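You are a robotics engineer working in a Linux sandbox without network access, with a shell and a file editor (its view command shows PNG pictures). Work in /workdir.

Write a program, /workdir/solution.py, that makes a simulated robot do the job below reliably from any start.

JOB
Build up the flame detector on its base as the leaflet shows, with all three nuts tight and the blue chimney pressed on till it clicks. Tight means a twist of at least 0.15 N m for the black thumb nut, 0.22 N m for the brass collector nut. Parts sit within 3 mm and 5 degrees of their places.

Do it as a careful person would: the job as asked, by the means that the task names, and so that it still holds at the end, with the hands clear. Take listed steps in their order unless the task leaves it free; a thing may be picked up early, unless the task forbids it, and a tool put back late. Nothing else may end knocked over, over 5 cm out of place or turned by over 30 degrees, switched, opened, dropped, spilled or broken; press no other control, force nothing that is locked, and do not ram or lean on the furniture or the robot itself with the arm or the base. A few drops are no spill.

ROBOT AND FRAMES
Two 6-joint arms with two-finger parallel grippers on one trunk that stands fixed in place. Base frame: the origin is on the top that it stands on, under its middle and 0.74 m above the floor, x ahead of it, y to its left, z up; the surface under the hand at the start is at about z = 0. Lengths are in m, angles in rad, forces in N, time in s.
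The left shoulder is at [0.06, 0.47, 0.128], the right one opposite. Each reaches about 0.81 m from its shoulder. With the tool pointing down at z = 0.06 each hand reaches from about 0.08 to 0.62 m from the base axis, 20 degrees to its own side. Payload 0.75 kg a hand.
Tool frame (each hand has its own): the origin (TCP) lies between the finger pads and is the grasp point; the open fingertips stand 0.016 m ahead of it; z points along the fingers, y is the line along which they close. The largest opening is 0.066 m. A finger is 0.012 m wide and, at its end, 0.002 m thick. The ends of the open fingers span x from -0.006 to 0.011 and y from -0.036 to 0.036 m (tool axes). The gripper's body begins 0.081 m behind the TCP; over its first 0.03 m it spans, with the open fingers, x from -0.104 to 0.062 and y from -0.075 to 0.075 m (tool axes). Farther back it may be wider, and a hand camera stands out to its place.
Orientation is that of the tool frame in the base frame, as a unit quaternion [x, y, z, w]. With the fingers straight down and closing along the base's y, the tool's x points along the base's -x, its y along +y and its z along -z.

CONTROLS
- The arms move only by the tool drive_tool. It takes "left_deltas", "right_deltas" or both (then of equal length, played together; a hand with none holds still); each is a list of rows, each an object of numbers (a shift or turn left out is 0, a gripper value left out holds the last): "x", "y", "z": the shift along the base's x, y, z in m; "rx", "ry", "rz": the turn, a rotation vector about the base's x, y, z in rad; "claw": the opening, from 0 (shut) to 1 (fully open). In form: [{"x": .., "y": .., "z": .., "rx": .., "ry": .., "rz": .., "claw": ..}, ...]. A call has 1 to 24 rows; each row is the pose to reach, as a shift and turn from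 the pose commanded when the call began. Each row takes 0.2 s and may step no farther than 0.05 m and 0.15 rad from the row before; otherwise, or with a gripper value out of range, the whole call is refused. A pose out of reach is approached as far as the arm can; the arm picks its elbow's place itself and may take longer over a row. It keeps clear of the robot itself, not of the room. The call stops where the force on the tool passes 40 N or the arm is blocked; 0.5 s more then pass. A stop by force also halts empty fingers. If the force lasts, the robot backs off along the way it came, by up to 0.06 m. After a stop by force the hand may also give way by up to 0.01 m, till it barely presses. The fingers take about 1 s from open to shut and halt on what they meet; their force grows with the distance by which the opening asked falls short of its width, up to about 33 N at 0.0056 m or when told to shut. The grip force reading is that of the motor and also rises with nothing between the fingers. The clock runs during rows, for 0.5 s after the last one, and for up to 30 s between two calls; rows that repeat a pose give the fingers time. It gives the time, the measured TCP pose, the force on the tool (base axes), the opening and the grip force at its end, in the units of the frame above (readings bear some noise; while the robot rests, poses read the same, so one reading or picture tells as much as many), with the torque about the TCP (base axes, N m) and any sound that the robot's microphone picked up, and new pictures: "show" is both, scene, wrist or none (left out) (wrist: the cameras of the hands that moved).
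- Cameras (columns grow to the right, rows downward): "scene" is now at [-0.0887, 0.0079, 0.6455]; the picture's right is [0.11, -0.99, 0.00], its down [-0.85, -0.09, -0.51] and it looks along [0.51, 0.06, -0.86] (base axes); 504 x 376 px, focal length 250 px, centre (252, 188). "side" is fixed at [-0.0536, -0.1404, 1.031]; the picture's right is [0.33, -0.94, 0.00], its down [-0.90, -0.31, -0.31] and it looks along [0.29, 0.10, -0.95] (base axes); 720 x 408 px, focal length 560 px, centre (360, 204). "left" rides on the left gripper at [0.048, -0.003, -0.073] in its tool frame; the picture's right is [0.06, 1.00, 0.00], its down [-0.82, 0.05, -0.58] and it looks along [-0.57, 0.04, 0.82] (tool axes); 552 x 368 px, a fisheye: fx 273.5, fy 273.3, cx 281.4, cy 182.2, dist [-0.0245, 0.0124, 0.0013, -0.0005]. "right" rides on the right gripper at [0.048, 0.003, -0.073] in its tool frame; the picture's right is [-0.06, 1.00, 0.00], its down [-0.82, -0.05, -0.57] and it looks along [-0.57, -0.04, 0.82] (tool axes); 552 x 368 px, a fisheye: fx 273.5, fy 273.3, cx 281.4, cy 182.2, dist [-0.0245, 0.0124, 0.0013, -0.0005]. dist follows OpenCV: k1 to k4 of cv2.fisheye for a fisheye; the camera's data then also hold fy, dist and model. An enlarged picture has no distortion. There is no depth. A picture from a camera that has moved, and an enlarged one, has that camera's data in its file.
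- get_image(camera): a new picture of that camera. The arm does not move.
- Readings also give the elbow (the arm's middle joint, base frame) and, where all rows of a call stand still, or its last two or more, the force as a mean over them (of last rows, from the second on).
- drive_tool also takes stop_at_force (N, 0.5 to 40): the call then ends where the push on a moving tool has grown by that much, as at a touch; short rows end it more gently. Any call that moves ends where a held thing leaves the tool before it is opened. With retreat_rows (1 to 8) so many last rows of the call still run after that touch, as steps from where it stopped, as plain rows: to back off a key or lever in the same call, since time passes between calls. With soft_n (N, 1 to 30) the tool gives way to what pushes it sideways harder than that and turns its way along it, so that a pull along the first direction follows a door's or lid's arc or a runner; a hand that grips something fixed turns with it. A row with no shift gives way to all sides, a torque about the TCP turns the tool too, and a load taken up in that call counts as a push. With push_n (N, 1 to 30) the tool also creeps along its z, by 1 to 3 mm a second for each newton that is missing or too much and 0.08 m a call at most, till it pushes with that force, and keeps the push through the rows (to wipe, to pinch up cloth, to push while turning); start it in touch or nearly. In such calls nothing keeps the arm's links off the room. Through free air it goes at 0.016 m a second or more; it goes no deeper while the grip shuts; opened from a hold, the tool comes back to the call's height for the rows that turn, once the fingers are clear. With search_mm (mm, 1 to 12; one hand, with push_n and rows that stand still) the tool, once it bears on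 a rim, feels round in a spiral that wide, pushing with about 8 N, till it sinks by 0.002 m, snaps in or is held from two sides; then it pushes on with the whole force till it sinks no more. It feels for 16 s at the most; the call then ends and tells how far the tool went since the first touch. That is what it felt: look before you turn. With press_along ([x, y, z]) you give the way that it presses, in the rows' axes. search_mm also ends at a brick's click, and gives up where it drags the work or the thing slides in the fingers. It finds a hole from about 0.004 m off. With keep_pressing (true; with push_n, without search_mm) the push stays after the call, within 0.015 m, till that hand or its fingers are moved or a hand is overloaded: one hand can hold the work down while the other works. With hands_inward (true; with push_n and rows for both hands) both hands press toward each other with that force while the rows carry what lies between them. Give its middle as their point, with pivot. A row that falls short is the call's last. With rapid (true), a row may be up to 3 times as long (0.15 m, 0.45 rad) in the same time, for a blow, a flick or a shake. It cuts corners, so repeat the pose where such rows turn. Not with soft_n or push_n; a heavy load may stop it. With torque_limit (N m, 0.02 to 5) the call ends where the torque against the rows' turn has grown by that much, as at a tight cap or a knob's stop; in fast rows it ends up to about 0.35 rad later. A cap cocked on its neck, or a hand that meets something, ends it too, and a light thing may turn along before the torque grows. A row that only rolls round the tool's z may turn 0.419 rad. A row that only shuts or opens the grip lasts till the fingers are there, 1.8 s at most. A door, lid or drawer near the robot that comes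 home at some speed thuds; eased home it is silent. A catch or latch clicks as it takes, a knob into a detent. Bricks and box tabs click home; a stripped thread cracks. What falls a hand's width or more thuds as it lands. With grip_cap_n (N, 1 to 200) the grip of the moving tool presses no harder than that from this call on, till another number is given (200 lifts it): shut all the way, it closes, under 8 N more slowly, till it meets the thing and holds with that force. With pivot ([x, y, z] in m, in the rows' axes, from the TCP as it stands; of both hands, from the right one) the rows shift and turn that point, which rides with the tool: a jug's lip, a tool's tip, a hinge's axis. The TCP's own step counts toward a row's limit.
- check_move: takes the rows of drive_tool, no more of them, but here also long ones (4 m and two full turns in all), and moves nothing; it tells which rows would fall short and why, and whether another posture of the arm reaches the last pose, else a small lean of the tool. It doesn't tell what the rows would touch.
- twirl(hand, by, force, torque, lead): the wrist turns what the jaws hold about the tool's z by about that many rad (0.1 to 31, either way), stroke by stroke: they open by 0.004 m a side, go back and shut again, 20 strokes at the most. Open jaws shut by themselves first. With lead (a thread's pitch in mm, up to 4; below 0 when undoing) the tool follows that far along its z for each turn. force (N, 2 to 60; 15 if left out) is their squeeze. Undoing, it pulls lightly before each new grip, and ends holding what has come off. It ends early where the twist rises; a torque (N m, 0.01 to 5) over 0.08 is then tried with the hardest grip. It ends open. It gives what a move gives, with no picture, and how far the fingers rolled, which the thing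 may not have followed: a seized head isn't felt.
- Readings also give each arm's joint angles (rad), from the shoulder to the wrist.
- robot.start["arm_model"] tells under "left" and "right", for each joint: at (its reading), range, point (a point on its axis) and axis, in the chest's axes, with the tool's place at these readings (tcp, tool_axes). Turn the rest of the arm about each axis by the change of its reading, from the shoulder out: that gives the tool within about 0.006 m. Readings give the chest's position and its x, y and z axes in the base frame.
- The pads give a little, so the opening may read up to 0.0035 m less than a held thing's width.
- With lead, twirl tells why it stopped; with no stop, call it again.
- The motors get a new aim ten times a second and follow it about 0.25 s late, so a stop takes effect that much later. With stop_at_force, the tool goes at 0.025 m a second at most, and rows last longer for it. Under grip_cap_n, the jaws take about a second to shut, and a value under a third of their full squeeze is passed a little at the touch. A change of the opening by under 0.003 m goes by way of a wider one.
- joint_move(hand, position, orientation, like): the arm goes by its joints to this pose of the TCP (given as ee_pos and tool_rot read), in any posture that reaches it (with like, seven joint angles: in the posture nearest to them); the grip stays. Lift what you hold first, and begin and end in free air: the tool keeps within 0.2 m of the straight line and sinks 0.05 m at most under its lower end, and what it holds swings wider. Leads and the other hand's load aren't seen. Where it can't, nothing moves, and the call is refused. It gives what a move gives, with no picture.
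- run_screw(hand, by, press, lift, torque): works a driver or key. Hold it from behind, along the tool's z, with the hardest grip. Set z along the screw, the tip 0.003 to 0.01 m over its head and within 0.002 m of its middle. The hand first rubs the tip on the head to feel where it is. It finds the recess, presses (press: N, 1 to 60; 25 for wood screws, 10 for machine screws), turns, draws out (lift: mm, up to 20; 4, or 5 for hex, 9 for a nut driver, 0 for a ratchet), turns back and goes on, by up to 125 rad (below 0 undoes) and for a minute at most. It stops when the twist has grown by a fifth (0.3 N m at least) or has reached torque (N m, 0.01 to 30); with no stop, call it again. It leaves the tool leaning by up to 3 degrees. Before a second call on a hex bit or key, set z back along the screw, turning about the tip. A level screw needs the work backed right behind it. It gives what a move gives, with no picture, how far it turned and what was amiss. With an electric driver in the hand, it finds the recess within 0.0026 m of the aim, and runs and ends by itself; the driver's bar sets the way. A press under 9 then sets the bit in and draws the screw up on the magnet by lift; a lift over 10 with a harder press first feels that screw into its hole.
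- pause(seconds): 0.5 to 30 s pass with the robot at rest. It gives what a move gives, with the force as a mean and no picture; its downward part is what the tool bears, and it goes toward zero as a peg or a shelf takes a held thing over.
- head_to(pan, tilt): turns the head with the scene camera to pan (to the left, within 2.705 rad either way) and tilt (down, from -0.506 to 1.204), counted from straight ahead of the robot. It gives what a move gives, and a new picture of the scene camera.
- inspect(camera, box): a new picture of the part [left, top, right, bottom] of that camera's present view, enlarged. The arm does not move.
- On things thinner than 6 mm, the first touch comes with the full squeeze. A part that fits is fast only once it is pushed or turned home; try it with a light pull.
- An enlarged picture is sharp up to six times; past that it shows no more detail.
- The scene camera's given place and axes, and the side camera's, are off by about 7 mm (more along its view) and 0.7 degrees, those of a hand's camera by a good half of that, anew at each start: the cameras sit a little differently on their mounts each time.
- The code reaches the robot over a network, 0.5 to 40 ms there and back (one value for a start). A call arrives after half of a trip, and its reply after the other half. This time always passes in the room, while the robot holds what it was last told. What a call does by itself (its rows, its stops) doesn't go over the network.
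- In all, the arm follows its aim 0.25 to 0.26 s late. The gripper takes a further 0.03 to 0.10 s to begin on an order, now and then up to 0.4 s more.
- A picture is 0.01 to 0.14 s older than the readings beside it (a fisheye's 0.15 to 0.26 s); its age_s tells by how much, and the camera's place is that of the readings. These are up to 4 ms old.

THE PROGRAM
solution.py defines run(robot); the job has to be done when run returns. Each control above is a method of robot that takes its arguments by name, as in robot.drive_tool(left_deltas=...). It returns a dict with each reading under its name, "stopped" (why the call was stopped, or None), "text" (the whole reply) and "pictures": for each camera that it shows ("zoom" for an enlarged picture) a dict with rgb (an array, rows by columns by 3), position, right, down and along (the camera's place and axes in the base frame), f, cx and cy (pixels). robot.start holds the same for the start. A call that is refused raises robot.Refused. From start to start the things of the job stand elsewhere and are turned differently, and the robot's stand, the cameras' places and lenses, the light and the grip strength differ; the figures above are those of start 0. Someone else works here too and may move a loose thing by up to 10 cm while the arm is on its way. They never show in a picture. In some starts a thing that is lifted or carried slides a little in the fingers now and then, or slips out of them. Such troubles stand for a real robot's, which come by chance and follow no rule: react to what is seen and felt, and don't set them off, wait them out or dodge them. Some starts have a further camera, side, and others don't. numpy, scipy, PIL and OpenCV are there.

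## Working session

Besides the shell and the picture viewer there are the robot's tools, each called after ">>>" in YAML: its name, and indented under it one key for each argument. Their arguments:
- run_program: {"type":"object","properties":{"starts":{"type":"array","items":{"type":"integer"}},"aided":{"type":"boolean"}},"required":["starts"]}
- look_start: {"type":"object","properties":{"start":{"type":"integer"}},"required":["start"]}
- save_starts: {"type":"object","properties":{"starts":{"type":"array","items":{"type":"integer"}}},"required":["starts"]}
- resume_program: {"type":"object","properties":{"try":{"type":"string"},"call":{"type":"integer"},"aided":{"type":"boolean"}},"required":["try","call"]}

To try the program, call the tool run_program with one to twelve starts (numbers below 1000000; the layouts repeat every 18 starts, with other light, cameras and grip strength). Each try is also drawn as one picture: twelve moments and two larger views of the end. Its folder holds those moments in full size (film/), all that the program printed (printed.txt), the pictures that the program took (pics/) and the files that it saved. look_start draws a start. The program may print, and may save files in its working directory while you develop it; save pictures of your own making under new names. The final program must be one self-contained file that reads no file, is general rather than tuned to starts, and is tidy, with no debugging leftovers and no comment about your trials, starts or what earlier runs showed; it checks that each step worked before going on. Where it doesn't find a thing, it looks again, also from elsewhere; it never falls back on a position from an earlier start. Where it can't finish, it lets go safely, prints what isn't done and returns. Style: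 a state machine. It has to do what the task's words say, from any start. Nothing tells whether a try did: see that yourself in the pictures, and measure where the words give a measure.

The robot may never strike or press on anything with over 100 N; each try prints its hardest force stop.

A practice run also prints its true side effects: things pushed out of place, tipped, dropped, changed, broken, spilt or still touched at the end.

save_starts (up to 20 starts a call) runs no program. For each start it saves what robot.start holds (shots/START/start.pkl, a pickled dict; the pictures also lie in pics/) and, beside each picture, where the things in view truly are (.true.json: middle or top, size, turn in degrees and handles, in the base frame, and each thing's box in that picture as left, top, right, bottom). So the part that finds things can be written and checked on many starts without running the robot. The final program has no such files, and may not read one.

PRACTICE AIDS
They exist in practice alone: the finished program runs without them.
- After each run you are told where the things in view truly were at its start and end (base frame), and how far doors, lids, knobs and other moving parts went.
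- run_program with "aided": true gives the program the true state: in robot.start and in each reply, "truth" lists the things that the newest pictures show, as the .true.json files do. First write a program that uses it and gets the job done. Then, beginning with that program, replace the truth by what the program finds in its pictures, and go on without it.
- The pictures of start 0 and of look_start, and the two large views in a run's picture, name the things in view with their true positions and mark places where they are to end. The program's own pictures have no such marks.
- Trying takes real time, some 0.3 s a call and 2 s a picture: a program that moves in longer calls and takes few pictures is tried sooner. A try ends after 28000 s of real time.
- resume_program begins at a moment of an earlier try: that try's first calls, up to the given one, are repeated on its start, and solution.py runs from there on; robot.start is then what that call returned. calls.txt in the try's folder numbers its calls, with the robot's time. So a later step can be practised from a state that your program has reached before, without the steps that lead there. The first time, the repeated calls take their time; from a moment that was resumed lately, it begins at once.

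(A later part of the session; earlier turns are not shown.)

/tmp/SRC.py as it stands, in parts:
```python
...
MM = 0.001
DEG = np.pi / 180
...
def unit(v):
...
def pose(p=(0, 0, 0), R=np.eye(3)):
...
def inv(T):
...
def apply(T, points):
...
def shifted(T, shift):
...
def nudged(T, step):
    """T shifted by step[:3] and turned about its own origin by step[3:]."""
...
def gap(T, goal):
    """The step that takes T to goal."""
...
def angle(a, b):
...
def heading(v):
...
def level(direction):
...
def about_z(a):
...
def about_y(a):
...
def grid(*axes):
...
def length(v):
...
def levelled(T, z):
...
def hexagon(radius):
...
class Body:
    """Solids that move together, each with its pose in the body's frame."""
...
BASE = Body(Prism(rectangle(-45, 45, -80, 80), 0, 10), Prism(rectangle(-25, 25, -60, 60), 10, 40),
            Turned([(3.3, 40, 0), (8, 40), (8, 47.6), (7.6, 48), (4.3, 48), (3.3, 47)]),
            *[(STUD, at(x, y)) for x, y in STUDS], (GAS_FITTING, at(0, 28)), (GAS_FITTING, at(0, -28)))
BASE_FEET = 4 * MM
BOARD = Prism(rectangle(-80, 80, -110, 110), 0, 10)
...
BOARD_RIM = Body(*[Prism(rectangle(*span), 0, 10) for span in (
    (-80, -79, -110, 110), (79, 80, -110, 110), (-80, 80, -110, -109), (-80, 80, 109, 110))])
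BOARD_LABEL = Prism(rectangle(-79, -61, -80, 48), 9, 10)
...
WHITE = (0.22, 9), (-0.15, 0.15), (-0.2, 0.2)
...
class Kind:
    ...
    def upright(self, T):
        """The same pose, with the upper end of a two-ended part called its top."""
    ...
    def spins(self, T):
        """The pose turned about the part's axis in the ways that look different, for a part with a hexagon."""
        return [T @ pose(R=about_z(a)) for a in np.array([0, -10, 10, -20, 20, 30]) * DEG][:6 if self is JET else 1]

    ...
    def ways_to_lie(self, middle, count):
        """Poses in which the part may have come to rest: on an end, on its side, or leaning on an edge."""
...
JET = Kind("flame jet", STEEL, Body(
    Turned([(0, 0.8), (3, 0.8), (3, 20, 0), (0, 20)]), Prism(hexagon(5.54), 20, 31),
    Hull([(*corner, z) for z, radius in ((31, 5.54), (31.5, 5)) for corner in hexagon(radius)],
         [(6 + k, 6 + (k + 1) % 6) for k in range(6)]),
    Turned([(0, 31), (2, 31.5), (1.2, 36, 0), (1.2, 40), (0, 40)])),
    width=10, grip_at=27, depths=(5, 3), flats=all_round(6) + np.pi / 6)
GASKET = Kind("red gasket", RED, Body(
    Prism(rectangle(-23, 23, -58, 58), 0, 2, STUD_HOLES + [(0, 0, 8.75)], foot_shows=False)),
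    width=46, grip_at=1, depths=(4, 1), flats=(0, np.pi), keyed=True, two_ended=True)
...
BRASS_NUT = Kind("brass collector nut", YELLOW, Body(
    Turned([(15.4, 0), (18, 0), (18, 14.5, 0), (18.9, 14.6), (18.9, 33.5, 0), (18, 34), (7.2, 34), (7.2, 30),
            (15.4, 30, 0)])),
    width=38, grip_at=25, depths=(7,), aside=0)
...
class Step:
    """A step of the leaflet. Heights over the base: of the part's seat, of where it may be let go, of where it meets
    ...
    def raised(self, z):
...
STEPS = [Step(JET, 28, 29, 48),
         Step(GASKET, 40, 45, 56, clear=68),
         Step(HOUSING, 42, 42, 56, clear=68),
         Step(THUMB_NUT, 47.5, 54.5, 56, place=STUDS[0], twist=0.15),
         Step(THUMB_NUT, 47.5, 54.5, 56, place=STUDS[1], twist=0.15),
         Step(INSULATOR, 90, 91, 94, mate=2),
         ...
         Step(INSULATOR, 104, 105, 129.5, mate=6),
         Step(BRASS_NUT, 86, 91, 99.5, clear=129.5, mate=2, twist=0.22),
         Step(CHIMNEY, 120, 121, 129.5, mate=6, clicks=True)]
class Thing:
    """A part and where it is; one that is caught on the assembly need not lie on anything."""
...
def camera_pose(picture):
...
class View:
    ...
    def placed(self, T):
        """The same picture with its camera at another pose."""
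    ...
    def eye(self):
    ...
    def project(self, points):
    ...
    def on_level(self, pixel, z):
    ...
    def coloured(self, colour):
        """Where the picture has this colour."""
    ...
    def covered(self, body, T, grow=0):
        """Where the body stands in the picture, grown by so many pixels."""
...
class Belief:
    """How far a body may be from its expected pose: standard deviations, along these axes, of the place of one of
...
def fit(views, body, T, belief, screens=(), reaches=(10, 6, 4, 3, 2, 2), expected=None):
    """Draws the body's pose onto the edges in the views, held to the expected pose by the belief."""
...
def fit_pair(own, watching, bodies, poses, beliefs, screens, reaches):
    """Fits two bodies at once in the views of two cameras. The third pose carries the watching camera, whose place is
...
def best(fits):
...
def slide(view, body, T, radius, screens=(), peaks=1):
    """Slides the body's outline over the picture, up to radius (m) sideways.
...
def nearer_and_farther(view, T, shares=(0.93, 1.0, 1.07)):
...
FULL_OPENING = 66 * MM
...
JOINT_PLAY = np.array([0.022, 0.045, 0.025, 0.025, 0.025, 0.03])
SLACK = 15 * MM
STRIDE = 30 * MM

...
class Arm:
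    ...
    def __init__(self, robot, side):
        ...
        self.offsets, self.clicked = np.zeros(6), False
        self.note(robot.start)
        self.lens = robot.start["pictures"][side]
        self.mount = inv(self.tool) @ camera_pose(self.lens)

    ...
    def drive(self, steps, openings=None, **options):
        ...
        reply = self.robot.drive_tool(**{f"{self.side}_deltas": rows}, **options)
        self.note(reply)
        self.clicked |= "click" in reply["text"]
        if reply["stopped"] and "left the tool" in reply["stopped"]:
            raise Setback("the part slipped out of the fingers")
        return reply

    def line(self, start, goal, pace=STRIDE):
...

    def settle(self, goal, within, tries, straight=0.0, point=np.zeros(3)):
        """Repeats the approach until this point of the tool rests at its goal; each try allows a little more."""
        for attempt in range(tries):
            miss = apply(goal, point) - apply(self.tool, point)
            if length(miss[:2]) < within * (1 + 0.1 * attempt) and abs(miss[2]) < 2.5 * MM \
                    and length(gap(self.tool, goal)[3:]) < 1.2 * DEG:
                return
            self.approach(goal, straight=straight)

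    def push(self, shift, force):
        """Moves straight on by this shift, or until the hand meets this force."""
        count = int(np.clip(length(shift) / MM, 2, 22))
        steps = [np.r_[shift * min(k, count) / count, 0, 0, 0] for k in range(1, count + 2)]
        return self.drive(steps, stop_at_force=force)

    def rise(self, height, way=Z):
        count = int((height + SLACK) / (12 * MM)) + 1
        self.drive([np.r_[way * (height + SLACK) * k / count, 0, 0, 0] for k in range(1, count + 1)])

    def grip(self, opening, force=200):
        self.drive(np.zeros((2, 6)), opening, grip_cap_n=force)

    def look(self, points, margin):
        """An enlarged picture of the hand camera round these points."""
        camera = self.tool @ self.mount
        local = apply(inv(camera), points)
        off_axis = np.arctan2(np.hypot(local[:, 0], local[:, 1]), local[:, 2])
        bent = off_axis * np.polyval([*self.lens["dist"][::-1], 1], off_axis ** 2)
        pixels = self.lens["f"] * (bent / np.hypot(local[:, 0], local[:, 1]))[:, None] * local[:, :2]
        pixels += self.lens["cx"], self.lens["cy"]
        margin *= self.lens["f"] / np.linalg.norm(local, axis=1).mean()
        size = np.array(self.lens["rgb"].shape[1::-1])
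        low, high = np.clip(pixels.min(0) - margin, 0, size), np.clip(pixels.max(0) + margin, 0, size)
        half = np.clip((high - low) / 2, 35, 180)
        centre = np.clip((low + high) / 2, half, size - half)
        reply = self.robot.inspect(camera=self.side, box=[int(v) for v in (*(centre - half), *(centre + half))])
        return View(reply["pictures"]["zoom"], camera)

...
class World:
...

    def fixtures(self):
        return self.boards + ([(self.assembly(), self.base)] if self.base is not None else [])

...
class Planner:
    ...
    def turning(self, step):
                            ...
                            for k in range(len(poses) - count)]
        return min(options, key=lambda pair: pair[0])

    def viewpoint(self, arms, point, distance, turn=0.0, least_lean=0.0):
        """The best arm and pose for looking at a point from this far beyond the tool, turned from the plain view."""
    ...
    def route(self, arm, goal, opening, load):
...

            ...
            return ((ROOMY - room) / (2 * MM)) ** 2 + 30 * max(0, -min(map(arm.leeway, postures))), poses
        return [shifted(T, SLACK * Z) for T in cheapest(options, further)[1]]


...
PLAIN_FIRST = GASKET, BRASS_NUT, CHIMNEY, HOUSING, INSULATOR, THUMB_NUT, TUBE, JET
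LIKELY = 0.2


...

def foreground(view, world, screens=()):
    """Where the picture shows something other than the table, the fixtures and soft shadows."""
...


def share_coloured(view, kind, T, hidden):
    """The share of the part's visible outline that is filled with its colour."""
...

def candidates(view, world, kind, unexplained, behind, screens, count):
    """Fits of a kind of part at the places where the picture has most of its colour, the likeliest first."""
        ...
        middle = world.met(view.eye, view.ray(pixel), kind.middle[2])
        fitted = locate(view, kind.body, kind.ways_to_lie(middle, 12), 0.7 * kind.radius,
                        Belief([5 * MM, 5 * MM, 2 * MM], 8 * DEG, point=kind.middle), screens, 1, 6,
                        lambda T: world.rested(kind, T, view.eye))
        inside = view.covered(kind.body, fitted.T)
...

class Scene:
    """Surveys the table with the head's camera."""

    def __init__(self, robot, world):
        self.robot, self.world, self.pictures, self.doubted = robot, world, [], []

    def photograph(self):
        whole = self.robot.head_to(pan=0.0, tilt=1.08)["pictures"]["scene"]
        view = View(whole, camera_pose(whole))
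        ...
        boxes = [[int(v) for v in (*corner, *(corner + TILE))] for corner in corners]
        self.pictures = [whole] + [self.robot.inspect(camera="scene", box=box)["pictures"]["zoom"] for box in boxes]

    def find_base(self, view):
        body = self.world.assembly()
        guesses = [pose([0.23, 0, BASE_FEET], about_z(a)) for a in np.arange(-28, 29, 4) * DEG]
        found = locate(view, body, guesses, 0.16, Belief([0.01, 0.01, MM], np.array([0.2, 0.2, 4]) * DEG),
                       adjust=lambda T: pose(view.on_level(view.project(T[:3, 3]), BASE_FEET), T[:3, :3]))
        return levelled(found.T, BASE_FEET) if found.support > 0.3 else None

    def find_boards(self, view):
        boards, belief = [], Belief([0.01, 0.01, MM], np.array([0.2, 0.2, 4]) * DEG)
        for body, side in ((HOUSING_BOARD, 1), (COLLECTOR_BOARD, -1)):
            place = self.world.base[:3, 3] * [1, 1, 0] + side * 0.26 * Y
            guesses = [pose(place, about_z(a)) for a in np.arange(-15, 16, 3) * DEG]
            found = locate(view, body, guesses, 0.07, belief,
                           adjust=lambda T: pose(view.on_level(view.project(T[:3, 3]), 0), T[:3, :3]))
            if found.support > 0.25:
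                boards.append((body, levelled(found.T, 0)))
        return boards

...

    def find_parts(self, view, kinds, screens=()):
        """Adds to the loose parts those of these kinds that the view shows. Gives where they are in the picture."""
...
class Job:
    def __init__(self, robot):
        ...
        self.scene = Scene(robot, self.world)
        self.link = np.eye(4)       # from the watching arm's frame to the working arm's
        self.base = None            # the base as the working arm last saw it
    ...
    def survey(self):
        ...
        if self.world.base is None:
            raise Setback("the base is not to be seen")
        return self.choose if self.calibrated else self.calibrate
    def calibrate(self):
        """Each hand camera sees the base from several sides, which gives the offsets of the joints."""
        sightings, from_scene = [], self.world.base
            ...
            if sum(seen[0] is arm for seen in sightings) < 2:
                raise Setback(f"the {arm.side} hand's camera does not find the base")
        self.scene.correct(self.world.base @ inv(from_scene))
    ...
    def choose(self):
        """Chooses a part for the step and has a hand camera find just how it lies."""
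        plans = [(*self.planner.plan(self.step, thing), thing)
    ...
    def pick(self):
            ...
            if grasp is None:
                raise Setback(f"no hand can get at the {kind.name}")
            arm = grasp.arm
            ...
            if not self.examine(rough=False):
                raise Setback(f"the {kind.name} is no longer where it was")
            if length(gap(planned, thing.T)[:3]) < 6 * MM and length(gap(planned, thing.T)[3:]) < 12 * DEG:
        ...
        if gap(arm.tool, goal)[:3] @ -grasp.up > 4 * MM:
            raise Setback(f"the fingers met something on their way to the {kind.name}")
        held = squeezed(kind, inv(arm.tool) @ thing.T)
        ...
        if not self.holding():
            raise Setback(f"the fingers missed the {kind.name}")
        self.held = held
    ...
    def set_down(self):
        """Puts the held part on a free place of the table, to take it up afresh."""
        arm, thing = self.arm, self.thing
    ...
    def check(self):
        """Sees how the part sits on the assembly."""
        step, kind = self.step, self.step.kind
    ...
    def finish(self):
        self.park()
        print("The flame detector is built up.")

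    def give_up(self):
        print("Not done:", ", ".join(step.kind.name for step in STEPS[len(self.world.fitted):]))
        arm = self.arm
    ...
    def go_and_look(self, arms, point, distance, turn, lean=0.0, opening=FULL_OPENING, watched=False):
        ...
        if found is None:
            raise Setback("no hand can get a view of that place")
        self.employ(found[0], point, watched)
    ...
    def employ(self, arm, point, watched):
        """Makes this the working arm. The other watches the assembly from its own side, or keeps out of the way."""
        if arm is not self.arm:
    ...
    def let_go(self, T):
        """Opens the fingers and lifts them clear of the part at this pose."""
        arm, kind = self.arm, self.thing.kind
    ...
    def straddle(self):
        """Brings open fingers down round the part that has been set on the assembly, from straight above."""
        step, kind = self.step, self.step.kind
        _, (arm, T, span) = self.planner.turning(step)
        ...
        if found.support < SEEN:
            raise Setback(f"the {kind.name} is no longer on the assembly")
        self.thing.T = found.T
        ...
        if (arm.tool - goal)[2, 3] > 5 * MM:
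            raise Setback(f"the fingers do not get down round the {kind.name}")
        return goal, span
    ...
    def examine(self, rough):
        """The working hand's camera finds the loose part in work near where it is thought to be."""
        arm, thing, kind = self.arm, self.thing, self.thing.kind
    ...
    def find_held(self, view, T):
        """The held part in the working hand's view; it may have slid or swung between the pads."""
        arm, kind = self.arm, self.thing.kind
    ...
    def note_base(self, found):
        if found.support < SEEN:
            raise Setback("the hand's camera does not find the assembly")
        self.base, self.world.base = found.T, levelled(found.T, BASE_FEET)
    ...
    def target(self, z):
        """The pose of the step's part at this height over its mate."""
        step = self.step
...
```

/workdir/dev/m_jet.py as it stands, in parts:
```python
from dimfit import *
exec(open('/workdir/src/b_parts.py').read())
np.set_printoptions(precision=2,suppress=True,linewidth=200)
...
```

```bash
cd /workdir; grep -E "tighten" runs/010_start11/trace.txt | cut -c1-260; grep -E "roll M" runs/010_start11/trace.txt | awk '{printf "%s:%s/%s ", $1,$4,$6}' | cut -c1-1700; echo; grep -E "^16(9|0)[0-9] |^17(0|1)[0-9] " runs/010_start11/trace.txt | grep -v roll | cut -c1-240 | head -20
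```

```text
1073   tighten rolled 1.22 False M [0.03, 0.05, 0.02, 0.01, -0.01, 0.04, 0.05, 0.01, 0.05, 0.04, 0.02, 0.03, 0.04, 0.02, -0.01] [] grip 32.6 TRUE [ -7. -48.  52.] yaw -105 tilt 0 base [232.  40.] -108
1172   tighten rolled 0.10 True M [-0.0, 0.28] [] grip 33.1 TRUE [ -7. -48.  46.] yaw -36 tilt 0 base [233.  38.] -108
1339   tighten rolled 0.18 True M [-0.03, 0.15, 0.21, 0.23, 0.28] [] grip 33.2 TRUE [22. 43. 46.] yaw 138 tilt 0 base [234.  40.] -108
1634   tighten rolled 2.62 False M [-0.07, 0.02, 0.06, 0.1, 0.07, 0.05, 0.08, 0.08, 0.05, 0.06, -0.0, 0.0, -0.04, -0.0, -0.02, 0.02, -0.03, 0.03, 0.03, 0.04, 0.0, 0.05, 0.05, 0.05, 0.02, 0.02, 0.03, 0.06] [] grip 23.9 TRUE [ 0.  1. 84.] yaw -153 tilt 0 base [2
1659   tighten rolled 0.23 True M [-0.01, 0.24, 0.28, 0.32, 0.32, 0.34, 0.37] [] grip 33.0 TRUE [ 0.  1. 84.] yaw 75 tilt 0 base [226.  47.] -109
1039:0.07/21.2 1041:0.04/20.7 1043:0.05/21.0 1045:0.04/20.3 1047:-0.01/20.8 1049:0.07/20.7 1051:0.07/20.5 1053:-0.02/21.0 1055:0.02/21.2 1057:0.13/19.1 1075:0.01/20.3 1077:0.02/21.2 1079:-0.00/20.5 1081:0.03/21.0 1083:0.02/20.8 1085:0.01/20.6 1087:-0.02/20.5 1089:-0.04/21.0 1091:0.02/20.8 1093:0.04/20.5 1095:0.03/20.9 1097:-0.02/20.8 1099:-0.03/20.9 1101:0.02/20.7 1103:0.07/19.1 1105:0.09/19.2 1107:0.01/19.3 1109:-0.00/19.3 1111:0.03/20.8 1113:0.02/20.4 1115:0.03/20.9 1117:0.03/19.9 1119:0.05/18.3 1121:0.03/19.5 1123:0.03/19.7 1125:-0.02/20.0 1127:0.03/20.7 1129:0.04/20.6 1131:0.04/20.4 1133:0.02/20.6 1135:0.02/20.7 1137:0.06/20.7 1139:0.04/20.6 1141:-0.03/20.8 1143:0.03/21.2 1145:0.05/21.0 1147:0.01/21.0 1149:0.03/20.7 1151:0.05/20.9 1153:0.02/21.0 1155:0.05/20.8 1157:0.05/21.4 1159:0.02/20.7 1161:-0.01/21.1 1163:0.06/20.9 1165:0.05/21.2 1167:0.02/20.9 1169:0.10/21.1 1227:0.01/20.5 1229:0.02/20.5 1231:0.02/20.8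 1233:-0.01/20.5 1235:-0.02/20.8 1237:-0.02/20.8 1239:0.04/20.4 1241:0.02/20.5 1243:-0.00/20.9 1245:0.06/20.9 1247:-0.00/20.8 1249:0.06/20.9 1251:0.06/21.0 1253:0.02/20.5 1255:0.00/20.6 1257:0.06/20.8 1259:-0.03/20.9 1261:0.03/21.0 1263:-0.01/20.6 1265:0.02/20.7 1267:0.05/20.9 1269:0.02/20.6 1271:0.04/20.9 1273:-0.02/20.5 1275:-0.02/20.7 1277:-0.00/21.0 1279:0.03/20.8 1281:0.01/21.0 1283:0.01/20.8 1285:0.06/20.7 1287:0.00/20.4 1289:0.03/20.8 1291:0.03/21.2 1293:0.06/21.0 1295:0.04/20.8 1297:-0.03/20.8 1299:0.05/20.7 1301:0.05/20.9 1303:0.01/20.8 1305:-0.03/20.5 1307:-0.03/20.9 1309:-0.00/21.1 1311:0.04/20.8 1313:-0.00/21.2 1315:0.02/20.9 1317:-0.00/20.7 1319:-0.01/20.8 1321:0.02/21.3 1323:-0.02/21.0 1325:-0.01/21.0 1327:0.02/21.4 1329:-0.00/21.0 1331:0.00/20.5 1333

1692 obs [0.57, 0.4, (0.75, 0.58)] p [ -0.2   0.7 124.2] tilt 1.8 change [ 0.4 -0.  -0.2] [ 0.1  1.3 -0.1] TRUE [ -2.   2. 124.] yaw 45 tilt 2 base [226.  47.] -109
1695 == CHECK 9 right t 2851.8
1699 placed [0.49, 0.41] 0.71 p [  0.5   0.5 119.5] tilt 0.9 TRUE [ -1.   1. 119.] yaw 46 tilt 0 base [226.  47.] -109
1699 == PRESS 9 right t 2851.8
1705 placed [0.62, 0.48] 0.56 p [  0.4   0.5 120.3] tilt 0.8 TRUE [ -1.   1. 119.] yaw 46 tilt 0 base [226.  47.] -109
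1706   settle calls 1 miss [ 0.   0.5 -0.9] [0.2 0.  0.3]
1707   push [ -0.  -0. -26.] went [  0.6   0.4 -26.6] F [ 0.8 -0.7  2.1] w 29.1 [] TRUE [ -1.   1. 119.] yaw 46 tilt 0 base [226.  47.] -109
1709   push [-0. -0. -6.] went [ 0.1 -0.1 -0.5] F [-1.5  1.5 14. ] w 18.7 ['heard: snap'] TRUE [ -1.   1. 119.] yaw 46 tilt 0 base [226.  47.] -109
1710   push [-0. -0. -6.] went [-0.   0.1 -0. ] F [-2.1  2.7 17.1] w 18.7 [] TRUE [ -1.   1. 119.] yaw 46 tilt 0 base [226.  47.] -109
1711   push [-0. -0. -6.] went [ 0.3 -0.6 -1.7] F [-1.9  4.8 22.9] w 18.7 [] TRUE [ -1.   1. 118.] yaw 46 tilt 0 base [226.  47.] -109
1712   push [-0. -0. -6.] went [ 0.   0.1 -0. ] F [-3.2  7.5 31.3] w 18.7 [] TRUE [ -1.   1. 118.] yaw 46 tilt 0 base [226.  47.] -109
1716 == CHECK 9 left t 2890.9
```

```bash
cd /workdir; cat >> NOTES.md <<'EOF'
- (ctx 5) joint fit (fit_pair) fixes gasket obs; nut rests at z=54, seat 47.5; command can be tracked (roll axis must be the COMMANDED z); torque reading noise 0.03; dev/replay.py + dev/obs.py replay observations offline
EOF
python3 - <<'EOF'
p='src/b_parts.py'; s=open(p).read()
s=s.replace("47.5, 54.5, 56","47.5, 54, 56").replace("Step(BRASS_NUT, 86, 91,","Step(BRASS_NUT, 86, 90,")
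s=s.replace('''        """The pose turned about the part's axis in the ways that look different, for a part with a hexagon."""
        return [T @ pose(R=about_z(a)) for a in np.array([0, -10, 10, -20, 20, 30]) * DEG][:6 if self is JET else 1]''',
'''        """The pose turned about the part's axis in the ways that look nearly, but not quite, the same."""
        turns = (0, 180) if self.keyed else (0, -10, 10, -20, 20, 30) if len(self.flats) else (0,)
        return [T @ pose(R=about_z(turn * DEG)) for turn in turns]''')
open(p,'w').write(s)

p='src/d_arm.py'; s=open(p).read()
s=s.replace('''SLACK = 15 * MM
''','''SHOULDER_PLAY = np.array([0, 0.028, 0, 0, 0, 0])
SLACK = 15 * MM
''')
s=s.replace('''        self.note(robot.start)
''','''        self.note(robot.start)
        self.command = self.forward(self.q)
''')
a=s.index("        self.note(reply)\n        self.clicked"); b=s.index("        if reply[\"stopped\"] and \"left the tool\"")
s=s[:a]+'''        self.note(reply)
        self.command = nudged(self.command, steps[-1])
        if reply["stopped"] or length(gap(self.command, self.forward(self.q))[3:]) > 6 * DEG:
            self.command = self.forward(self.q)
        self.clicked |= "snap" in reply["text"] or "click" in reply["text"]
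'''+s[b:]
a=s.index("    def settle("); b=s.index("    def push(")
s=s[:a]+'''    def settle(self, goal, within, tries, straight=0.0, point=np.zeros(3)):
        """Repeats the approach until this point of the tool rests at its goal; each try allows a little more.
        A small miss is partly chance, so only a part of it is made up for."""
        for attempt in range(tries):
            step = gap(self.tool, goal)
            self.approach(nudged(self.tool, step * (0.6 if length(step[:3]) < 2.5 * MM else 1)), straight=straight)
            miss = apply(goal, point) - apply(self.tool, point)
            if length(miss[:2]) < within * (1 + 0.15 * attempt) and abs(miss[2]) < 2.5 * MM \\
                    and length(gap(self.tool, goal)[3:]) < 1.2 * DEG:
                return
        if length(miss[:2]) > 3 * MM or abs(miss[2]) > 6 * MM:
            raise Setback(f"the {self.side} hand does not get to its place")

'''+s[b:]
a=s.index("    def rise("); b=s.index("    def grip(")
s=s[:a]+'''    def rise(self, height, way=Z):
        """Lifts the hand straight. The shoulder takes up its play first, or the other joints would swing the hand."""
        origin = self.forward(self.q)
        shares = np.linspace(0, 1, min(int(height / (8 * MM)) + 2, 22))
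        postures = [self.joints(shifted(origin, way * height * share)) - SHOULDER_PLAY for share in (*shares, 1)]
        self.drive([gap(origin, self.forward(q)) for q in postures])

    def roll(self, strokes, force=200, sink=0.0):
        """Rolls the wrist alone. For each (opening, angle from here) the fingers are set, then the hand rolls there.
        Gives the twist against a forward roll at the end."""
        axis, here, steps, openings = self.command[:3, 2], 0.0, [], []
        for opening, turn in strokes:
            turns = np.linspace(here, turn, int(np.ceil(abs(turn - here) / 0.4)) + 1)
            steps += [np.r_[0, 0, 0, axis * a] for a in turns]
            openings += [opening] * len(turns)
            here = turn
        rest = [np.r_[axis * sink, axis * here]] * 3
        if self.drive(steps + rest, openings + openings[-1:] * 3, grip_cap_n=force)["stopped"]:
            raise Setback("the hand was stopped while it turned")
        return -self.torque @ axis

'''+s[b:]
open(p,'w').write(s)

p='src/e_plan.py'; s=open(p).read()
s=s.replace('''        return [shifted(T, SLACK * Z) for T in cheapest(options, further)[1]]''','''        return [shifted(T, SLACK * Z) for T in cheapest(options, further)[1]]''')
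open(p,'w').write(s)

p='src/f_scene.py'; s=open(p).read()
a=s.index("def foreground("); b=s.index("def share_coloured")
s=s[:a]+'''def hidden_by(view, screens, grow=0):
    return np.any([view.covered(body, T, grow) for body, T in screens], 0)


def foreground(view, world, screens, behind):
    """Where the picture shows something other than the table, the fixtures and soft shadows."""
    scale = view.f / view.depth(view.on_level(view.size / 2, 0.02)) * MM
    sharp, rims = view.sharp(), np.zeros_like(behind)
    known = hidden_by(view, [*world.robot, *screens, (world.assembly(), world.base),
                             *[(Body(body.members[1]), T) for body, T in world.boards]], int(2 * scale))
    boards = [view.covered(BOARD, T) for _, T in world.boards]
    table, lit = like_most_of(view, ~np.any([known, behind, *boards], 0))
    for board, (_, T) in zip(boards, world.boards):
        if (board & ~known).sum() > 200:
            outer, inner = grown(board, int(3 * scale)), grown(board, -int(3 * scale))
            own, own_lit = like_most_of(view, board & ~known)
            label = view.covered(BOARD_LABEL, T) & grown(view.coloured(WHITE), int(3 * scale))
            table, lit = (table & ~inner) | (own & outer) | label, (lit & ~inner) | (own_lit & outer)
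            rims |= view.covered(BOARD_RIM, T, int(2 * scale)) | label
    textured = grown(grown(sharp & ~known & ~rims, int(5 * scale)), -int(5 * scale))
    other = ~known & (~table | (textured & ~lit))
    thick = grown(grown(other, -int(3 * scale)), int(7 * scale))
    return grown(grown(other & (thick | ~grown(known, int(5 * scale)) & ~grown(rims, int(2 * scale))), -1), 1)


'''+s[b:]
a=s.index("def share_coloured"); b=s.index("def candidates")
s=s[:a]+'''def shows(view, kind, found, screens):
    """Whether a fit has found its part. The gasket's outline is much like the block's, so its colour must show too."""
    if kind is not GASKET:
        return found.support > SEEN
    inside = view.covered(kind.body, found.T) & ~hidden_by(view, screens)
    return found.support > SEEN and (view.coloured(kind.colour) & inside).sum() > 0.7 * inside.sum()


'''+s[b:]
s=s.replace("LIKELY = 0.2\n","LIKELY, SEEN = 0.2, 0.3\n")
s=s.replace("def candidates(view, world, kind, unexplained, behind, screens, count):","def candidates(view, world, kind, unexplained, behind, screens, count, belief):")
s=s.replace('''        fitted = locate(view, kind.body, kind.ways_to_lie(middle, 12), 0.7 * kind.radius,
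                        Belief([5 * MM, 5 * MM, 2 * MM], 8 * DEG, point=kind.middle), screens, 1, 6,
''','''        fitted = locate(view, kind.body, kind.ways_to_lie(middle, 12), 0.7 * kind.radius, belief, screens, 1, 6,
''')
a=s.index("class Scene:"); b=s.index("    def photograph")
s=s[:a]+'''class Scene:
    """Surveys the table with the head's camera."""

    def __init__(self, robot, world):
        self.robot, self.world, self.doubted = robot, world, []
        self.pictures, self.view, self.correction = [], None, np.eye(4)

'''+s[b:]
s=s.replace('''["pictures"]["zoom"] for box in boxes]

    def find_base(self, view):
''','''["pictures"]["zoom"] for box in boxes]
        self.redraw()

    def redraw(self):
        self.view = overhead(self.pictures, self.correction @ camera_pose(self.pictures[0]))

    def correct(self, change):
        """Moves the camera by this change, then by what the base and the robot's own feet say of its pose."""
        world = self.world
        self.correction = change @ self.correction
        self.redraw()
        landmarks = Body((world.assembly(), world.base), *[(Body(body.members[0]), T) for body, T in world.robot[1:]])
        belief = Belief(np.array([3, 3, 7]) * MM, 0.6 * DEG, point=world.base[:3, 3])
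        found = fit([self.view], landmarks, np.eye(4), belief, world.robot[1:], (16, 12, 8, 6, 4, 3))
        self.correction = inv(found.T) @ self.correction
        self.redraw()

    def find_base(self, view, screens=()):
''')
s=s.replace('''Belief([0.01, 0.01, MM], np.array([0.2, 0.2, 4]) * DEG),
                       adjust=lambda T: pose(view.on_level(view.project(T[:3, 3]), BASE_FEET)''','''ON_THE_TABLE, screens,
                       adjust=lambda T: pose(view.on_level(view.project(T[:3, 3]), BASE_FEET)''')
s=s.replace("if found.support > 0.3 else None","if found.support > SEEN else None")
s=s.replace("boards, belief = [], Belief([0.01, 0.01, MM], np.array([0.2, 0.2, 4]) * DEG)","boards = []").replace("guesses, 0.07, belief,","guesses, 0.07, ON_THE_TABLE,")
s=s.replace("LIKELY, SEEN = 0.2, 0.3\n","LIKELY, SEEN = 0.2, 0.3\nON_THE_TABLE = Belief([0.01, 0.01, MM], np.array([0.2, 0.2, 4]) * DEG)\n")
a=s.index("    def find_parts")
s=s[:a]+'''    def find_parts(self, view, kinds, screens=(), caught=False):
        """Adds to the loose parts those of these kinds that the view shows: on the table, or caught on the assembly.
        Gives where they are in the picture."""
        world, taken = self.world, np.zeros(view.size[::-1], bool)
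        behind = view.covered(world.backdrop, np.eye(4)) | ~view.covered(WITHIN_REACH, np.eye(4))
        unexplained = foreground(view, world, [*screens, *[(thing.kind.body, thing.T) for thing in world.loose]], behind)
        if caught:
            unexplained |= view.covered(world.assembly(), world.base, 8) & ~hidden_by(view, screens)
            screens = [*screens, (world.assembly(), world.base)]
        others = self.doubted + [Thing(thing.kind, world.base @ thing.T) for thing in world.fitted]
        for kind in [kind for kind in kinds if world.missing(kind)]:
            belief = Belief(np.array([5, 5, 8 if caught else 2]) * MM, (15 if caught else 8) * DEG, point=kind.middle)
            count = 2 * world.missing(kind) + 5
            for found in candidates(view, world, kind, unexplained & ~taken, behind, screens, count, belief):
                thing = Thing(kind, kind.upright(found.T), caught)
                apart = all(length(thing.middle - other.middle) > 14 * MM
                            for other in world.loose + [other for other in others if other.kind is kind])
                if apart and world.missing(kind) and found.support > (SEEN if caught else LIKELY):
                    world.loose.append(thing)
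                    taken |= view.covered(kind.body, found.T, 4)
        return taken

    def study(self, kinds):
        """Finds the boards, the backdrop and the loose parts of these kinds."""
        world, view = self.world, self.view
        table = like_most_of(view, np.ones(view.size[::-1], bool))[0]
        world.boards, world.loose = self.find_boards(view), []
        self.find_backdrop(view, table)
        if kinds:
            self.find_backdrop(view, table | self.find_parts(view, kinds))
'''
open(p,'w').write(s)

p='src/e_plan.py'; s=open(p).read()
s=s.replace('''    def fixtures(self):''','''    def missing(self, kind):
        """How many parts of a kind are neither fitted nor known to lie about."""
        return sum(step.kind is kind for step in STEPS) - sum(thing.kind is kind for thing in self.fitted + self.loose)

    def fixtures(self):''')
open(p,'w').write(s)
EOF
cat > src/g_job.py <<'EOF'


# ---------------------------------------------------------------------------
# The job as a state machine: each state is a method that gives the next one
# ---------------------------------------------------------------------------

SETBACKS_A_STEP = 14
TRIES_A_GRASP = 4
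BASE_CORNERS = grid([-0.04, 0.04], [-0.07, 0.07], [0.03])
SEARCH_PLACES = grid([0.13, 0.33], [-0.11, 0.11, -0.33, 0.33], [0.0])
ABOUT_THERE = Belief(4 * MM, 1.5 * DEG)
GUIDING_FORCE = 8
CLICK_FORCE = 30
PAD_FRICTION = 0.55
PITCH = 1 * MM


class Job:
    def __init__(self, robot):
        self.robot = robot
        self.arms = [Arm(robot, side) for side in ("left", "right")]
        self.arm, self.other = self.arms
        self.world = World(self.arms)
        self.planner = Planner(self.world, self.arms)
        self.scene = Scene(robot, self.world)
        self.link = np.eye(4)       # from the watching arm's frame to the working arm's
        self.base = None            # the base as the working arm last saw it
        self.thing = None           # the part in work
        self.held = None            # its pose in the tool, while it is held
        self.tries = 0              # how often it has been brought over its place with this grasp
        self.fast = False           # whether it has been tightened or has clicked
        self.calibrated, self.base_from_head = False, None
        self.setbacks = [0] * (len(STEPS) + 1)

    @property
    def step(self):
        return STEPS[len(self.world.fitted)]

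    def run(self):
        state = self.survey
        while state is not None:
            try:
                state = state()
            except (Setback, self.robot.Refused, ValueError) as trouble:
                print(f"Step {min(len(self.world.fitted) + 1, len(STEPS))}: {trouble}.")
                if state in (self.give_up, self.finish):
                    return
                state = self.again(self.recover)

    def again(self, state):
        """Counts a setback. Gives the state that is to make up for it, unless there have been too many."""
        self.setbacks[len(self.world.fitted)] += 1
        return state if self.setbacks[len(self.world.fitted)] <= SETBACKS_A_STEP else self.give_up

    # ----- States

    def survey(self):
        """The head's camera looks over the table; if it does not find the base, the hands' cameras look for it."""
        world, scene = self.world, self.scene
        self.park()
        scene.photograph()
        base = self.base_from_head = scene.find_base(scene.view)
        for arm in self.arms:
            if base is None:
                self.go(arm, pose([0.22, 0.2 * arm.shoulder[1], 0.24], DOWN))
                base = scene.find_base(arm.look(grid([0.08, 0.38], [-0.15, 0.15], [0]), 0), [arm.hand()])
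                self.park()
        if base is None:
            raise Setback("the base is not to be seen")
        if not self.calibrated or length(gap(base, world.base)[:3]) > 8 * MM or abs(gap(base, world.base)[5]) > 4 * DEG:
            world.base = base
        scene.study(PLAIN_FIRST if self.calibrated else ())
        return self.calibrate if not self.calibrated else self.choose if self.held is None else self.carry

    def calibrate(self):
        """Each hand camera sees the base from several sides, which gives the offsets of the joints."""
        sightings, rough = [], self.world.base
        for arm in self.arms:
            found_fingers = False
            for turn, lean, distance in ((0, 0.4, 0.11), (0.9, 0.1, 0.08), (0, 0, 0.08), (-0.9, 0.1, 0.08)):
                self.go_and_look([arm], apply(self.world.base, 0.04 * Z), distance, turn, lean, 45 * MM)
                found_fingers = found_fingers or arm.find_fingers()
                view, T = arm.look(apply(self.world.base, BASE_CORNERS), 0.012), self.world.base
                guesses = [U @ pose(R=about_z(a)) for U in nearer_and_farther(view, T) for a in (-0.06, 0, 0.06)]
                found = locate(view, BASE, guesses, 0.035, Belief(0.02, 0.1), [arm.hand()], keep=4)
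                if found.support > 0.45:
                    sightings.append((arm, arm.q, inv(found.T) @ arm.tool))
                    self.solve_offsets(sightings, rough)
            if sum(seen[0] is arm for seen in sightings) < 2:
                raise Setback(f"the {arm.side} hand's camera does not find the base")
        self.scene.correct(np.eye(4) if self.base_from_head is None else self.world.base @ inv(self.base_from_head))
        self.scene.study(PLAIN_FIRST)
        self.calibrated = True
        return self.choose

    def choose(self):
        """Chooses a part for the step and has a hand camera find just how it lies."""
        plans = [(*self.planner.plan(self.step, thing), thing)
                 for thing in self.world.loose if thing.kind is self.step.kind]
        if not plans:
            return self.search
        _, grasp, self.thing = min(plans, key=lambda plan: plan[0])
        distance = 0.04 + min(self.thing.kind.radius, 0.035)
        for turn in (0.0, 1.2):
            self.go_and_look([grasp.arm] if grasp else self.arms, self.thing.middle, distance, turn)
            if self.examine(rough=True):
                return self.pick
        print(f"The {self.thing.kind.name} is not where it was seen.")
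        self.scene.doubted.append(self.thing)
        return self.again(self.survey)

    def search(self):
        """The hands' cameras look for the step's part: in its place, caught on the assembly, then all over the table."""
        kind, middle = self.step.kind, apply(self.world.base, 0.05 * Z)
        self.go_and_look(self.arms, apply(self.world.base @ self.step.seat, kind.middle), 0.07, 0.0, watched=True)
        if self.observe_placed() is not None:
            return self.check
        for point, arms, caught in [(middle, [arm], True) for arm in (self.arm, self.other)] \
                + [(place, self.arms, False) for place in SEARCH_PLACES]:
            if self.planner.viewpoint(arms, point, 0.1)[1] is not None:
                self.go_and_look(arms, point, 0.1, 0.0)
                view = self.arm.look(point + grid([-0.11, 0.11], [-0.11, 0.11], [0]), 0)
                self.scene.find_parts(view, [kind], [self.arm.hand()], caught)
            if any(thing.kind is kind for thing in self.world.loose):
                return self.choose
        print(f"No {kind.name} is to be seen.")
        self.scene.doubted = []
        return self.again(self.survey)

    def pick(self):
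        thing, kind = self.thing, self.thing.kind
        for _ in range(3):
            grasp, planned = self.planner.plan(self.step, thing)[1], thing.T
            if grasp is None:
                raise Setback(f"no hand can get at the {kind.name}")
            arm = grasp.arm
            self.employ(arm, thing.middle, watched=False)
            self.go(arm, grasp.tool(thing.T, grasp.rise + 10 * MM), grasp.opening)
            if not self.examine(rough=False):
                raise Setback(f"the {kind.name} is no longer where it was")
            if length(gap(planned, thing.T)[:3]) < 6 * MM and length(gap(planned, thing.T)[3:]) < 12 * DEG:
                break
        else:
            raise Setback(f"it is not clear how the {kind.name} lies")
        arm.settle(grasp.tool(thing.T, grasp.rise), 0.9 * MM, 4)
        goal = grasp.tool(thing.T)
        to_ground = apply(goal, FINGERTIP * Z)[2] - self.world.ground(apply(goal, [0, grasp.opening / 2, 0]))
        for _ in range(2):
            to_go = gap(arm.tool, goal)[:3] @ -grasp.up
            if to_go > 2 * MM:
                arm.push(-grasp.up * (to_go + (4 * MM if to_ground < 2 * MM else 0)), 7)
        if gap(arm.tool, goal)[:3] @ -grasp.up > 4 * MM:
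            raise Setback(f"the fingers met something on their way to the {kind.name}")
        held = squeezed(kind, inv(arm.tool) @ thing.T)
        arm.grip(0)
        if not self.holding():
            raise Setback(f"the fingers missed the {kind.name}")
        self.held, self.tries, self.fast, self.scene.doubted = held, 0, False, []
        self.world.loose.remove(thing)
        self.lift()
        return self.carry

    def carry(self):
        """Sees how the part sits in the fingers."""
        arm, kind = self.arm, self.thing.kind
        T = arm.tool @ self.held
        found = self.find_held(arm.look(apply(T, kind.points), 7 * MM), T)
        if found.support > SEEN:
            self.held = inv(arm.tool) @ found.T
        return self.hover

    def hover(self):
        """Brings the part over its place, if it can be fitted as it is held."""
        arm, step, held = self.arm, self.step, self.held
        seating = self.planner.seating(arm, step, held)[1]
        self.tries += 1
        if seating is None or self.tries > TRIES_A_GRASP:
            return self.set_down
        self.employ(arm, seating[:3, 3], watched=True)
        self.base = self.world.base
        self.go(arm, fitting(step.kind, self.target(step.clear + 14 * MM), held, seating))
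        self.observe_held()
        return self.insert if angle(held[:3, 2], self.held[:3, 2]) < 5 * DEG else self.hover

    def insert(self):
        """Lines the part up with its mate, lowers it and lets it go if it has entered."""
        arm, step, kind = self.arm, self.step, self.step.kind

        def line_up(within, tries):
            goal = fitting(kind, self.target(step.entry + 3.5 * MM), self.held, arm.tool)
            arm.settle(goal, within, tries, step.clear - step.entry, self.held[:3, 3])
        line_up(1.5 * MM, 4)
        held = self.held
        self.observe_held()
        if angle(held[:3, 2], self.held[:3, 2]) > 5 * DEG:
            self.lift()
            return self.hover
        line_up(0.55 * MM, 8)
        arm.clicked = False
        for _ in range(3):
            before = self.seated(arm.tool @ self.held)[2, 3]
            stopped = arm.push(-self.base[:3, 2] * (before - step.let_go + 1.5 * MM), GUIDING_FORCE)["stopped"]
            after = self.seated(arm.tool @ self.held)[2, 3]
            if not stopped or after < step.let_go + 1.5 * MM or before - after < 1.5 * MM:
                break
        self.observe_held()
        T = self.seated(arm.tool @ self.held)
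        depth, aside = step.entry - T[2, 3], self.aside(T)
        if not (depth > 2.5 * MM and aside < 2.2 * MM or depth > 0 and aside < 1.1 * MM):
            self.lift()
            return self.hover
        if step.clicks:
            return self.press
        self.let_go(arm.tool @ self.held)
        return self.check

    def set_down(self):
        """Puts the held part on a free place of the table, to take it up afresh."""
        arm, thing = self.arm, self.thing
        goal = self.planner.resting(arm, self.step, thing, self.held, self.planner.spots(thing), {})[1]
        self.lay(self.planner.parting(arm, thing, self.held) if goal is None else goal)
        return self.again(self.choose)

    def check(self):
        """Sees how the part sits on the assembly."""
        step, kind, world = self.step, self.step.kind, self.world
        place, found = apply(world.base @ step.seat, kind.middle), None
        self.employ(self.arm, place, watched=True)
        if length((self.arm.tool[:3, 3] - place)[:2]) < 0.04:
            found = self.observe_placed()
        if found is None:
            self.go_and_look([self.arm], place, 0.07, 0.8, watched=True)
            found = self.observe_placed()
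        if found is None:
            print(f"The {kind.name} is not in its place.")
            self.fast = False
            return self.again(self.survey)
        T, to_fasten = self.seated(found), step.twist or step.clicks
        high, tilt, centred = T[2, 3] - step.seat[2, 3], angle(T[:3, 2], Z), self.aside(T) < 2.5 * MM
        if centred and high < 1.8 * MM and tilt < 3.8 * DEG and (self.fast or not to_fasten):
            world.fitted.append(Thing(kind, self.in_place(T)))
            print(f"Step {len(world.fitted)} is done: the {kind.name} is in its place.")
            self.fast = False
            return self.choose if len(world.fitted) < len(STEPS) else self.finish
        self.thing, self.fast = Thing(kind, found, caught=True), False
        if to_fasten and centred and tilt < 10 * DEG and T[2, 3] < step.entry:
            return self.again(self.screw if step.twist else self.press)
        print(f"The {kind.name} does not sit right.")
        world.loose.append(self.thing)
        return self.again(self.pick)

    def screw(self):
        """Turns a nut down stroke by stroke, with a grip that slips once the nut bears, and then tightens it."""
        step, kind = self.step, self.step.kind
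        lowest, span = self.straddle()
        arm, wide, soft = self.arm, kind.width + 7 * MM, 1.25 * step.twist / (PAD_FRICTION * kind.width)
        idle = np.clip(np.mean([arm.roll([(wide, span / 2)]) for _ in range(2)]), 0, 0.12)
        height, lead, rolled = arm.tool[2, 3], PITCH * span / (2 * np.pi), span
        for _ in range(int((step.let_go - step.seat[2, 3] + 3 * PITCH) / lead)):
            height = max(lowest, height - lead)
            twist = arm.roll([(wide, -rolled), (0, span - rolled)], soft, 1.5 * lead * (arm.tool[2, 3] > height)) - idle
            rolled = span
            if arm.opening < kind.width - 6 * MM:
                raise Setback(f"the {kind.name} is no longer between the fingers")
            if twist > 0.55 * step.twist:
                arm.roll([(wide, -span), (0, -span)])
                rolled = self.tighten(span, idle)
            if self.fast:
                break
        self.let_go(self.thing.T)
        return self.check

    def press(self):
        """Presses the part down until it clicks, or with twice the force that a click takes."""
        if self.held is None:
            self.straddle()
            self.arm.grip(0)
            self.arm.clicked = False
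        else:
            self.thing.T = self.arm.tool @ self.held
        arm = self.arm
        for _ in range(8):
            if arm.clicked or arm.force[2] > CLICK_FORCE:
                break
            arm.push(-5 * MM * Z, CLICK_FORCE)
        self.fast = arm.clicked or arm.force[2] > CLICK_FORCE
        arm.drive([np.r_[0.3 * MM * max(0.0, arm.force[2]) * Z, 0, 0, 0]] * 2)
        self.let_go(self.thing.T)
        return self.check

    def recover(self):
        """Gets the hand clear. Now and then it also makes sure that the part before is still in its place."""
        arm, world = self.arm, self.world
        if self.held is not None and self.holding():
            self.lift()
            return self.survey
        self.held = None
        arm.grip(arm.opening + 8 * MM)
        arm.rise(0.04)
        if world.fitted and self.setbacks[len(world.fitted)] % 5 == 0:
            world.fitted.pop()
            self.fast = True
            return self.check
        near_seat = self.calibrated and length((world.base @ self.step.seat - arm.tool)[:2, 3]) < 0.03
        return self.check if near_seat else self.survey

    def finish(self):
        self.park()
        print("The flame detector is built up.")

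    def give_up(self):
        print("Not done:", ", ".join(step.kind.name for step in STEPS[len(self.world.fitted):]))
        if self.held is not None and self.holding():
            self.lift()
            self.lay(self.planner.parting(self.arm, self.thing, self.held))
        else:
            self.held = None
            self.arm.grip(self.arm.opening + 8 * MM)
            self.arm.rise(0.05)
        self.park()

    # ----- Moving

    def go(self, arm, goal, opening=None):
        """Takes a hand over to the goal; a hand that holds a part keeps its grip."""
        laden = arm is self.arm and self.held is not None
        load = apply(self.held, self.thing.kind.points) if laden else np.zeros((0, 3))
        near = length(gap(arm.tool, goal)[:2]) < 0.015 and length(gap(arm.tool, goal)[3:]) < 0.2
        via = () if near else self.planner.route(arm, goal, opening or arm.opening, load)
        arm.approach(goal, via, opening=None if laden else opening)

    def go_and_look(self, arms, point, distance, turn, lean=0.0, opening=FULL_OPENING, watched=False):
        found = self.planner.viewpoint(arms, point, distance, turn, lean)[1]
        if found is None:
            raise Setback("no hand can get a view of that place")
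        self.employ(found[0], point, watched)
        self.go(*found, opening)

    def withdraw(self, arm, goal):
        if length(gap(arm.tool, goal)[:3]) > 0.03:
            self.go(arm, goal, FULL_OPENING)

    def parking(self, arm):
        return pose([0.25, np.sign(arm.shoulder[1]) * 0.45, 0.22], DOWN)

    def park(self):
        for arm in self.arms:
            self.withdraw(arm, self.parking(arm))

    def employ(self, arm, point, watched):
        """Makes this the working arm. The other watches the assembly from its own side, or keeps out of the way."""
        if arm is not self.arm:
            self.arm, self.other, self.link = arm, self.arm, inv(self.link)
        base, there = self.world.base[:3, 3], self.other.tool[:3, 3]
        towards = self.other.outward(base)
        post = pose([*(base - 0.28 * level(towards))[:2], 0.16], about_z(towards) @ about_y(-0.4) @ DOWN)
        if watched:
            self.withdraw(self.other, post)
        elif length((there - point)[:2]) < 0.27 or length((there - base)[:2]) < 0.25:
            self.withdraw(self.other, post if length((post[:3, 3] - point)[:2]) > 0.27 else self.parking(self.other))

    def holding(self):
        return self.arm.squeeze > 4 and abs(self.arm.opening + 1.5 * MM - self.thing.kind.width) < 3.5 * MM

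    def lift(self):
        """Lifts the held part off the table, or clear of the assembly."""
        points = apply(self.arm.tool @ self.held, self.thing.kind.points)
        at_assembly = BASE.distance(apply(inv(self.world.base), points * [1, 1, 0] + 0.01 * Z)).min() < 0
        clear = self.step.clear + BASE_FEET + 12 * MM - points[:, 2].min()
        self.arm.rise(max(0.01, clear) if at_assembly else 0.025)

    def lay(self, goal):
        """Lowers the held part onto the table with the tool at this pose, and lets it go."""
        arm, thing = self.arm, self.thing
        self.employ(arm, goal[:3, 3], watched=False)
        self.go(arm, shifted(goal, 15 * MM * Z))
        for _ in range(2):
            if arm.tool[2, 3] > goal[2, 3] + 2 * MM:
                arm.push(-Z * (arm.tool[2, 3] - goal[2, 3] + 4 * MM), 5)
        thing.T, thing.caught = arm.tool @ self.held, False
        self.world.loose.append(thing)
        self.let_go(thing.T)

    def let_go(self, T):
        """Opens the fingers and lifts them clear of the part at this pose."""
        arm, kind = self.arm, self.thing.kind
        self.held = None
        arm.grip(kind.width + 8 * MM)
        grasp = Grasp(arm, Thing(kind, T), inv(arm.tool) @ T, arm.opening)
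        arm.rise(grasp.rise + 14 * MM, grasp.up)
        arm.approach(shifted(arm.tool, 10 * MM * Z), opening=FULL_OPENING)

    def straddle(self):
        """Brings open fingers down round the part that has been set on the assembly, from straight above.
        Gives the hand's height for the part on its seat, and the angle through which the hand can roll."""
        step, kind = self.step, self.step.kind
        arm, T, span = self.planner.turning(step)
        rise = self.thing.points[:, 2].max() - apply(self.world.base @ T, FINGERTIP * Z)[2] + 4 * MM
        self.employ(arm, self.world.base[:3, 3], watched=True)
        self.go(arm, shifted(self.world.base @ T, (rise + 10 * MM) * Z), kind.width + 9 * MM)
        found = self.observe_placed()
        if found is None:
            raise Setback(f"the {kind.name} is no longer on the assembly")
        self.thing.T = found
        offset = apply(self.seated(found), kind.waist) - apply(step.seat, kind.waist)
        lowest = self.base @ shifted(T, offset * [1, 1, 0])
        arm.settle(shifted(lowest, rise * Z), 0.6 * MM, 6)
        height = lowest[2, 3] + max(0.0, offset[2] - 2 * MM)
        for _ in range(2):
            if arm.tool[2, 3] > height + 2.5 * MM:
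                arm.push(-Z * (arm.tool[2, 3] - height), 7)
        if arm.tool[2, 3] > height + 4 * MM:
            raise Setback(f"the fingers do not get down round the {kind.name}")
        return lowest[2, 3], span

    def tighten(self, span, idle):
        """Turns on by small steps with the hardest grip until the twist is well over what is asked, or stays over it
        while the pads slip. Gives up on a nut that turns freely after all. Gives the angle rolled."""
        asked, rolled, twists = self.step.twist, 0.0, [0.0]
        while rolled < span - 0.1 and not self.fast and (len(twists) < 5 or max(twists[-3:]) > 0.45 * asked):
            turn = np.clip((1.55 * asked - twists[-1]) / 2.5, 0.02, 0.1)
            twists.append(self.arm.roll([(0, turn)]) - idle)
            rolled += turn
            self.fast = np.mean(twists[-2:]) > 1.45 * asked or len(twists) > 7 and min(twists[-7:]) > 1.15 * asked
        return rolled

    # ----- Seeing

    def solve_offsets(self, sightings, rough):
        """Fits the joints' offsets of both arms, and the base's place, to the hands' sightings of the base."""
        def base_at(values):
            return pose(rough[:3, 3] + [*values[12:14], 0], about_z(values[14]) @ rough[:3, :3])

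        def errors(values):
            offsets = dict(zip(self.arms, values[:12].reshape(2, 6)))
            misses = [gap(arm.forward(q + offsets[arm]), base_at(values) @ tool) / np.repeat([2 * MM, 0.6 * DEG], 3)
                      for arm, q, tool in sightings]
            return np.concatenate([*misses, values / np.repeat([3 * DEG, 9 * MM, 1.2 * DEG], [12, 2, 1])])
        values = least_squares(errors, np.zeros(15), loss="soft_l1", f_scale=2).x
        self.arms[0].offsets, self.arms[1].offsets = values[:12].reshape(2, 6)
        self.world.base = base_at(values)

    def examine(self, rough):
        """The working hand's camera finds the loose part in work near where it is thought to be."""
        arm, thing, kind = self.arm, self.thing, self.thing.kind
        screens = [arm.hand(), (self.world.assembly(), self.world.base)]
        if rough:
            view = arm.look(thing.points if kind.keyed else thing.middle + grid(*[[-0.5, 0.5]] * 3) * kind.radius, 16 * MM)
            found = locate(view, kind.body, kind.spins(thing.T) + kind.ways_to_lie(thing.middle, 12), 16 * MM,
                           Belief([6 * MM, 6 * MM, 4 * MM], 10 * DEG, point=kind.middle), screens, 1, 10,
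                           lambda T: T if thing.caught else self.world.rested(kind, T, view.eye))
        else:
            view = arm.look(thing.points, 6 * MM)
            found = locate(view, kind.body, kind.spins(thing.T), 6 * MM,
                           Belief(2 * MM, [2 * DEG, 2 * DEG, 4 * DEG], point=kind.middle), screens, 2, 4)
        seen = shows(view, kind, found, screens)
        if seen:
            thing.T = kind.upright(found.T)
        return seen

    def find_held(self, view, T):
        """The held part in the working hand's view; it may have slid or swung between the pads."""
        arm, kind = self.arm, self.thing.kind
        belief = self.held_belief()
        found = locate(view, kind.body, [T], 4 * MM, belief, [arm.hand()])
        if found.support < 0.45:
            waist = pose(apply(T, kind.waist), arm.tool[:3, :3])
            swung = [waist @ pose(R=about_y(a)) @ inv(waist) @ T for a in np.arange(-40, 41, 10) * DEG]
            guesses = [U for T in swung for U in nearer_and_farther(view, T, (0.96, 1, 1.04))]
            farther = locate(view, kind.body, guesses, 8 * MM, belief, [arm.hand()], 1, 8)
            found = farther if farther.support > found.support + 0.08 else found
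        return found

    def held_belief(self):
        return Belief(np.array([2, 0.6, 2]) * MM, np.array([1.5, 3, 2]) * DEG, self.arm.tool[:3, :3],
                      self.thing.kind.waist)

    def take_views(self, focus):
        """Each hand's pictures of the whole assembly and of the focus points, in the working arm's frame."""
        shots = [np.vstack([apply(self.world.base, BASE_CORNERS), focus])] + [focus] * (not self.step.kind.keyed)
        own = [self.arm.look(points, 6 * MM) for points in shots]
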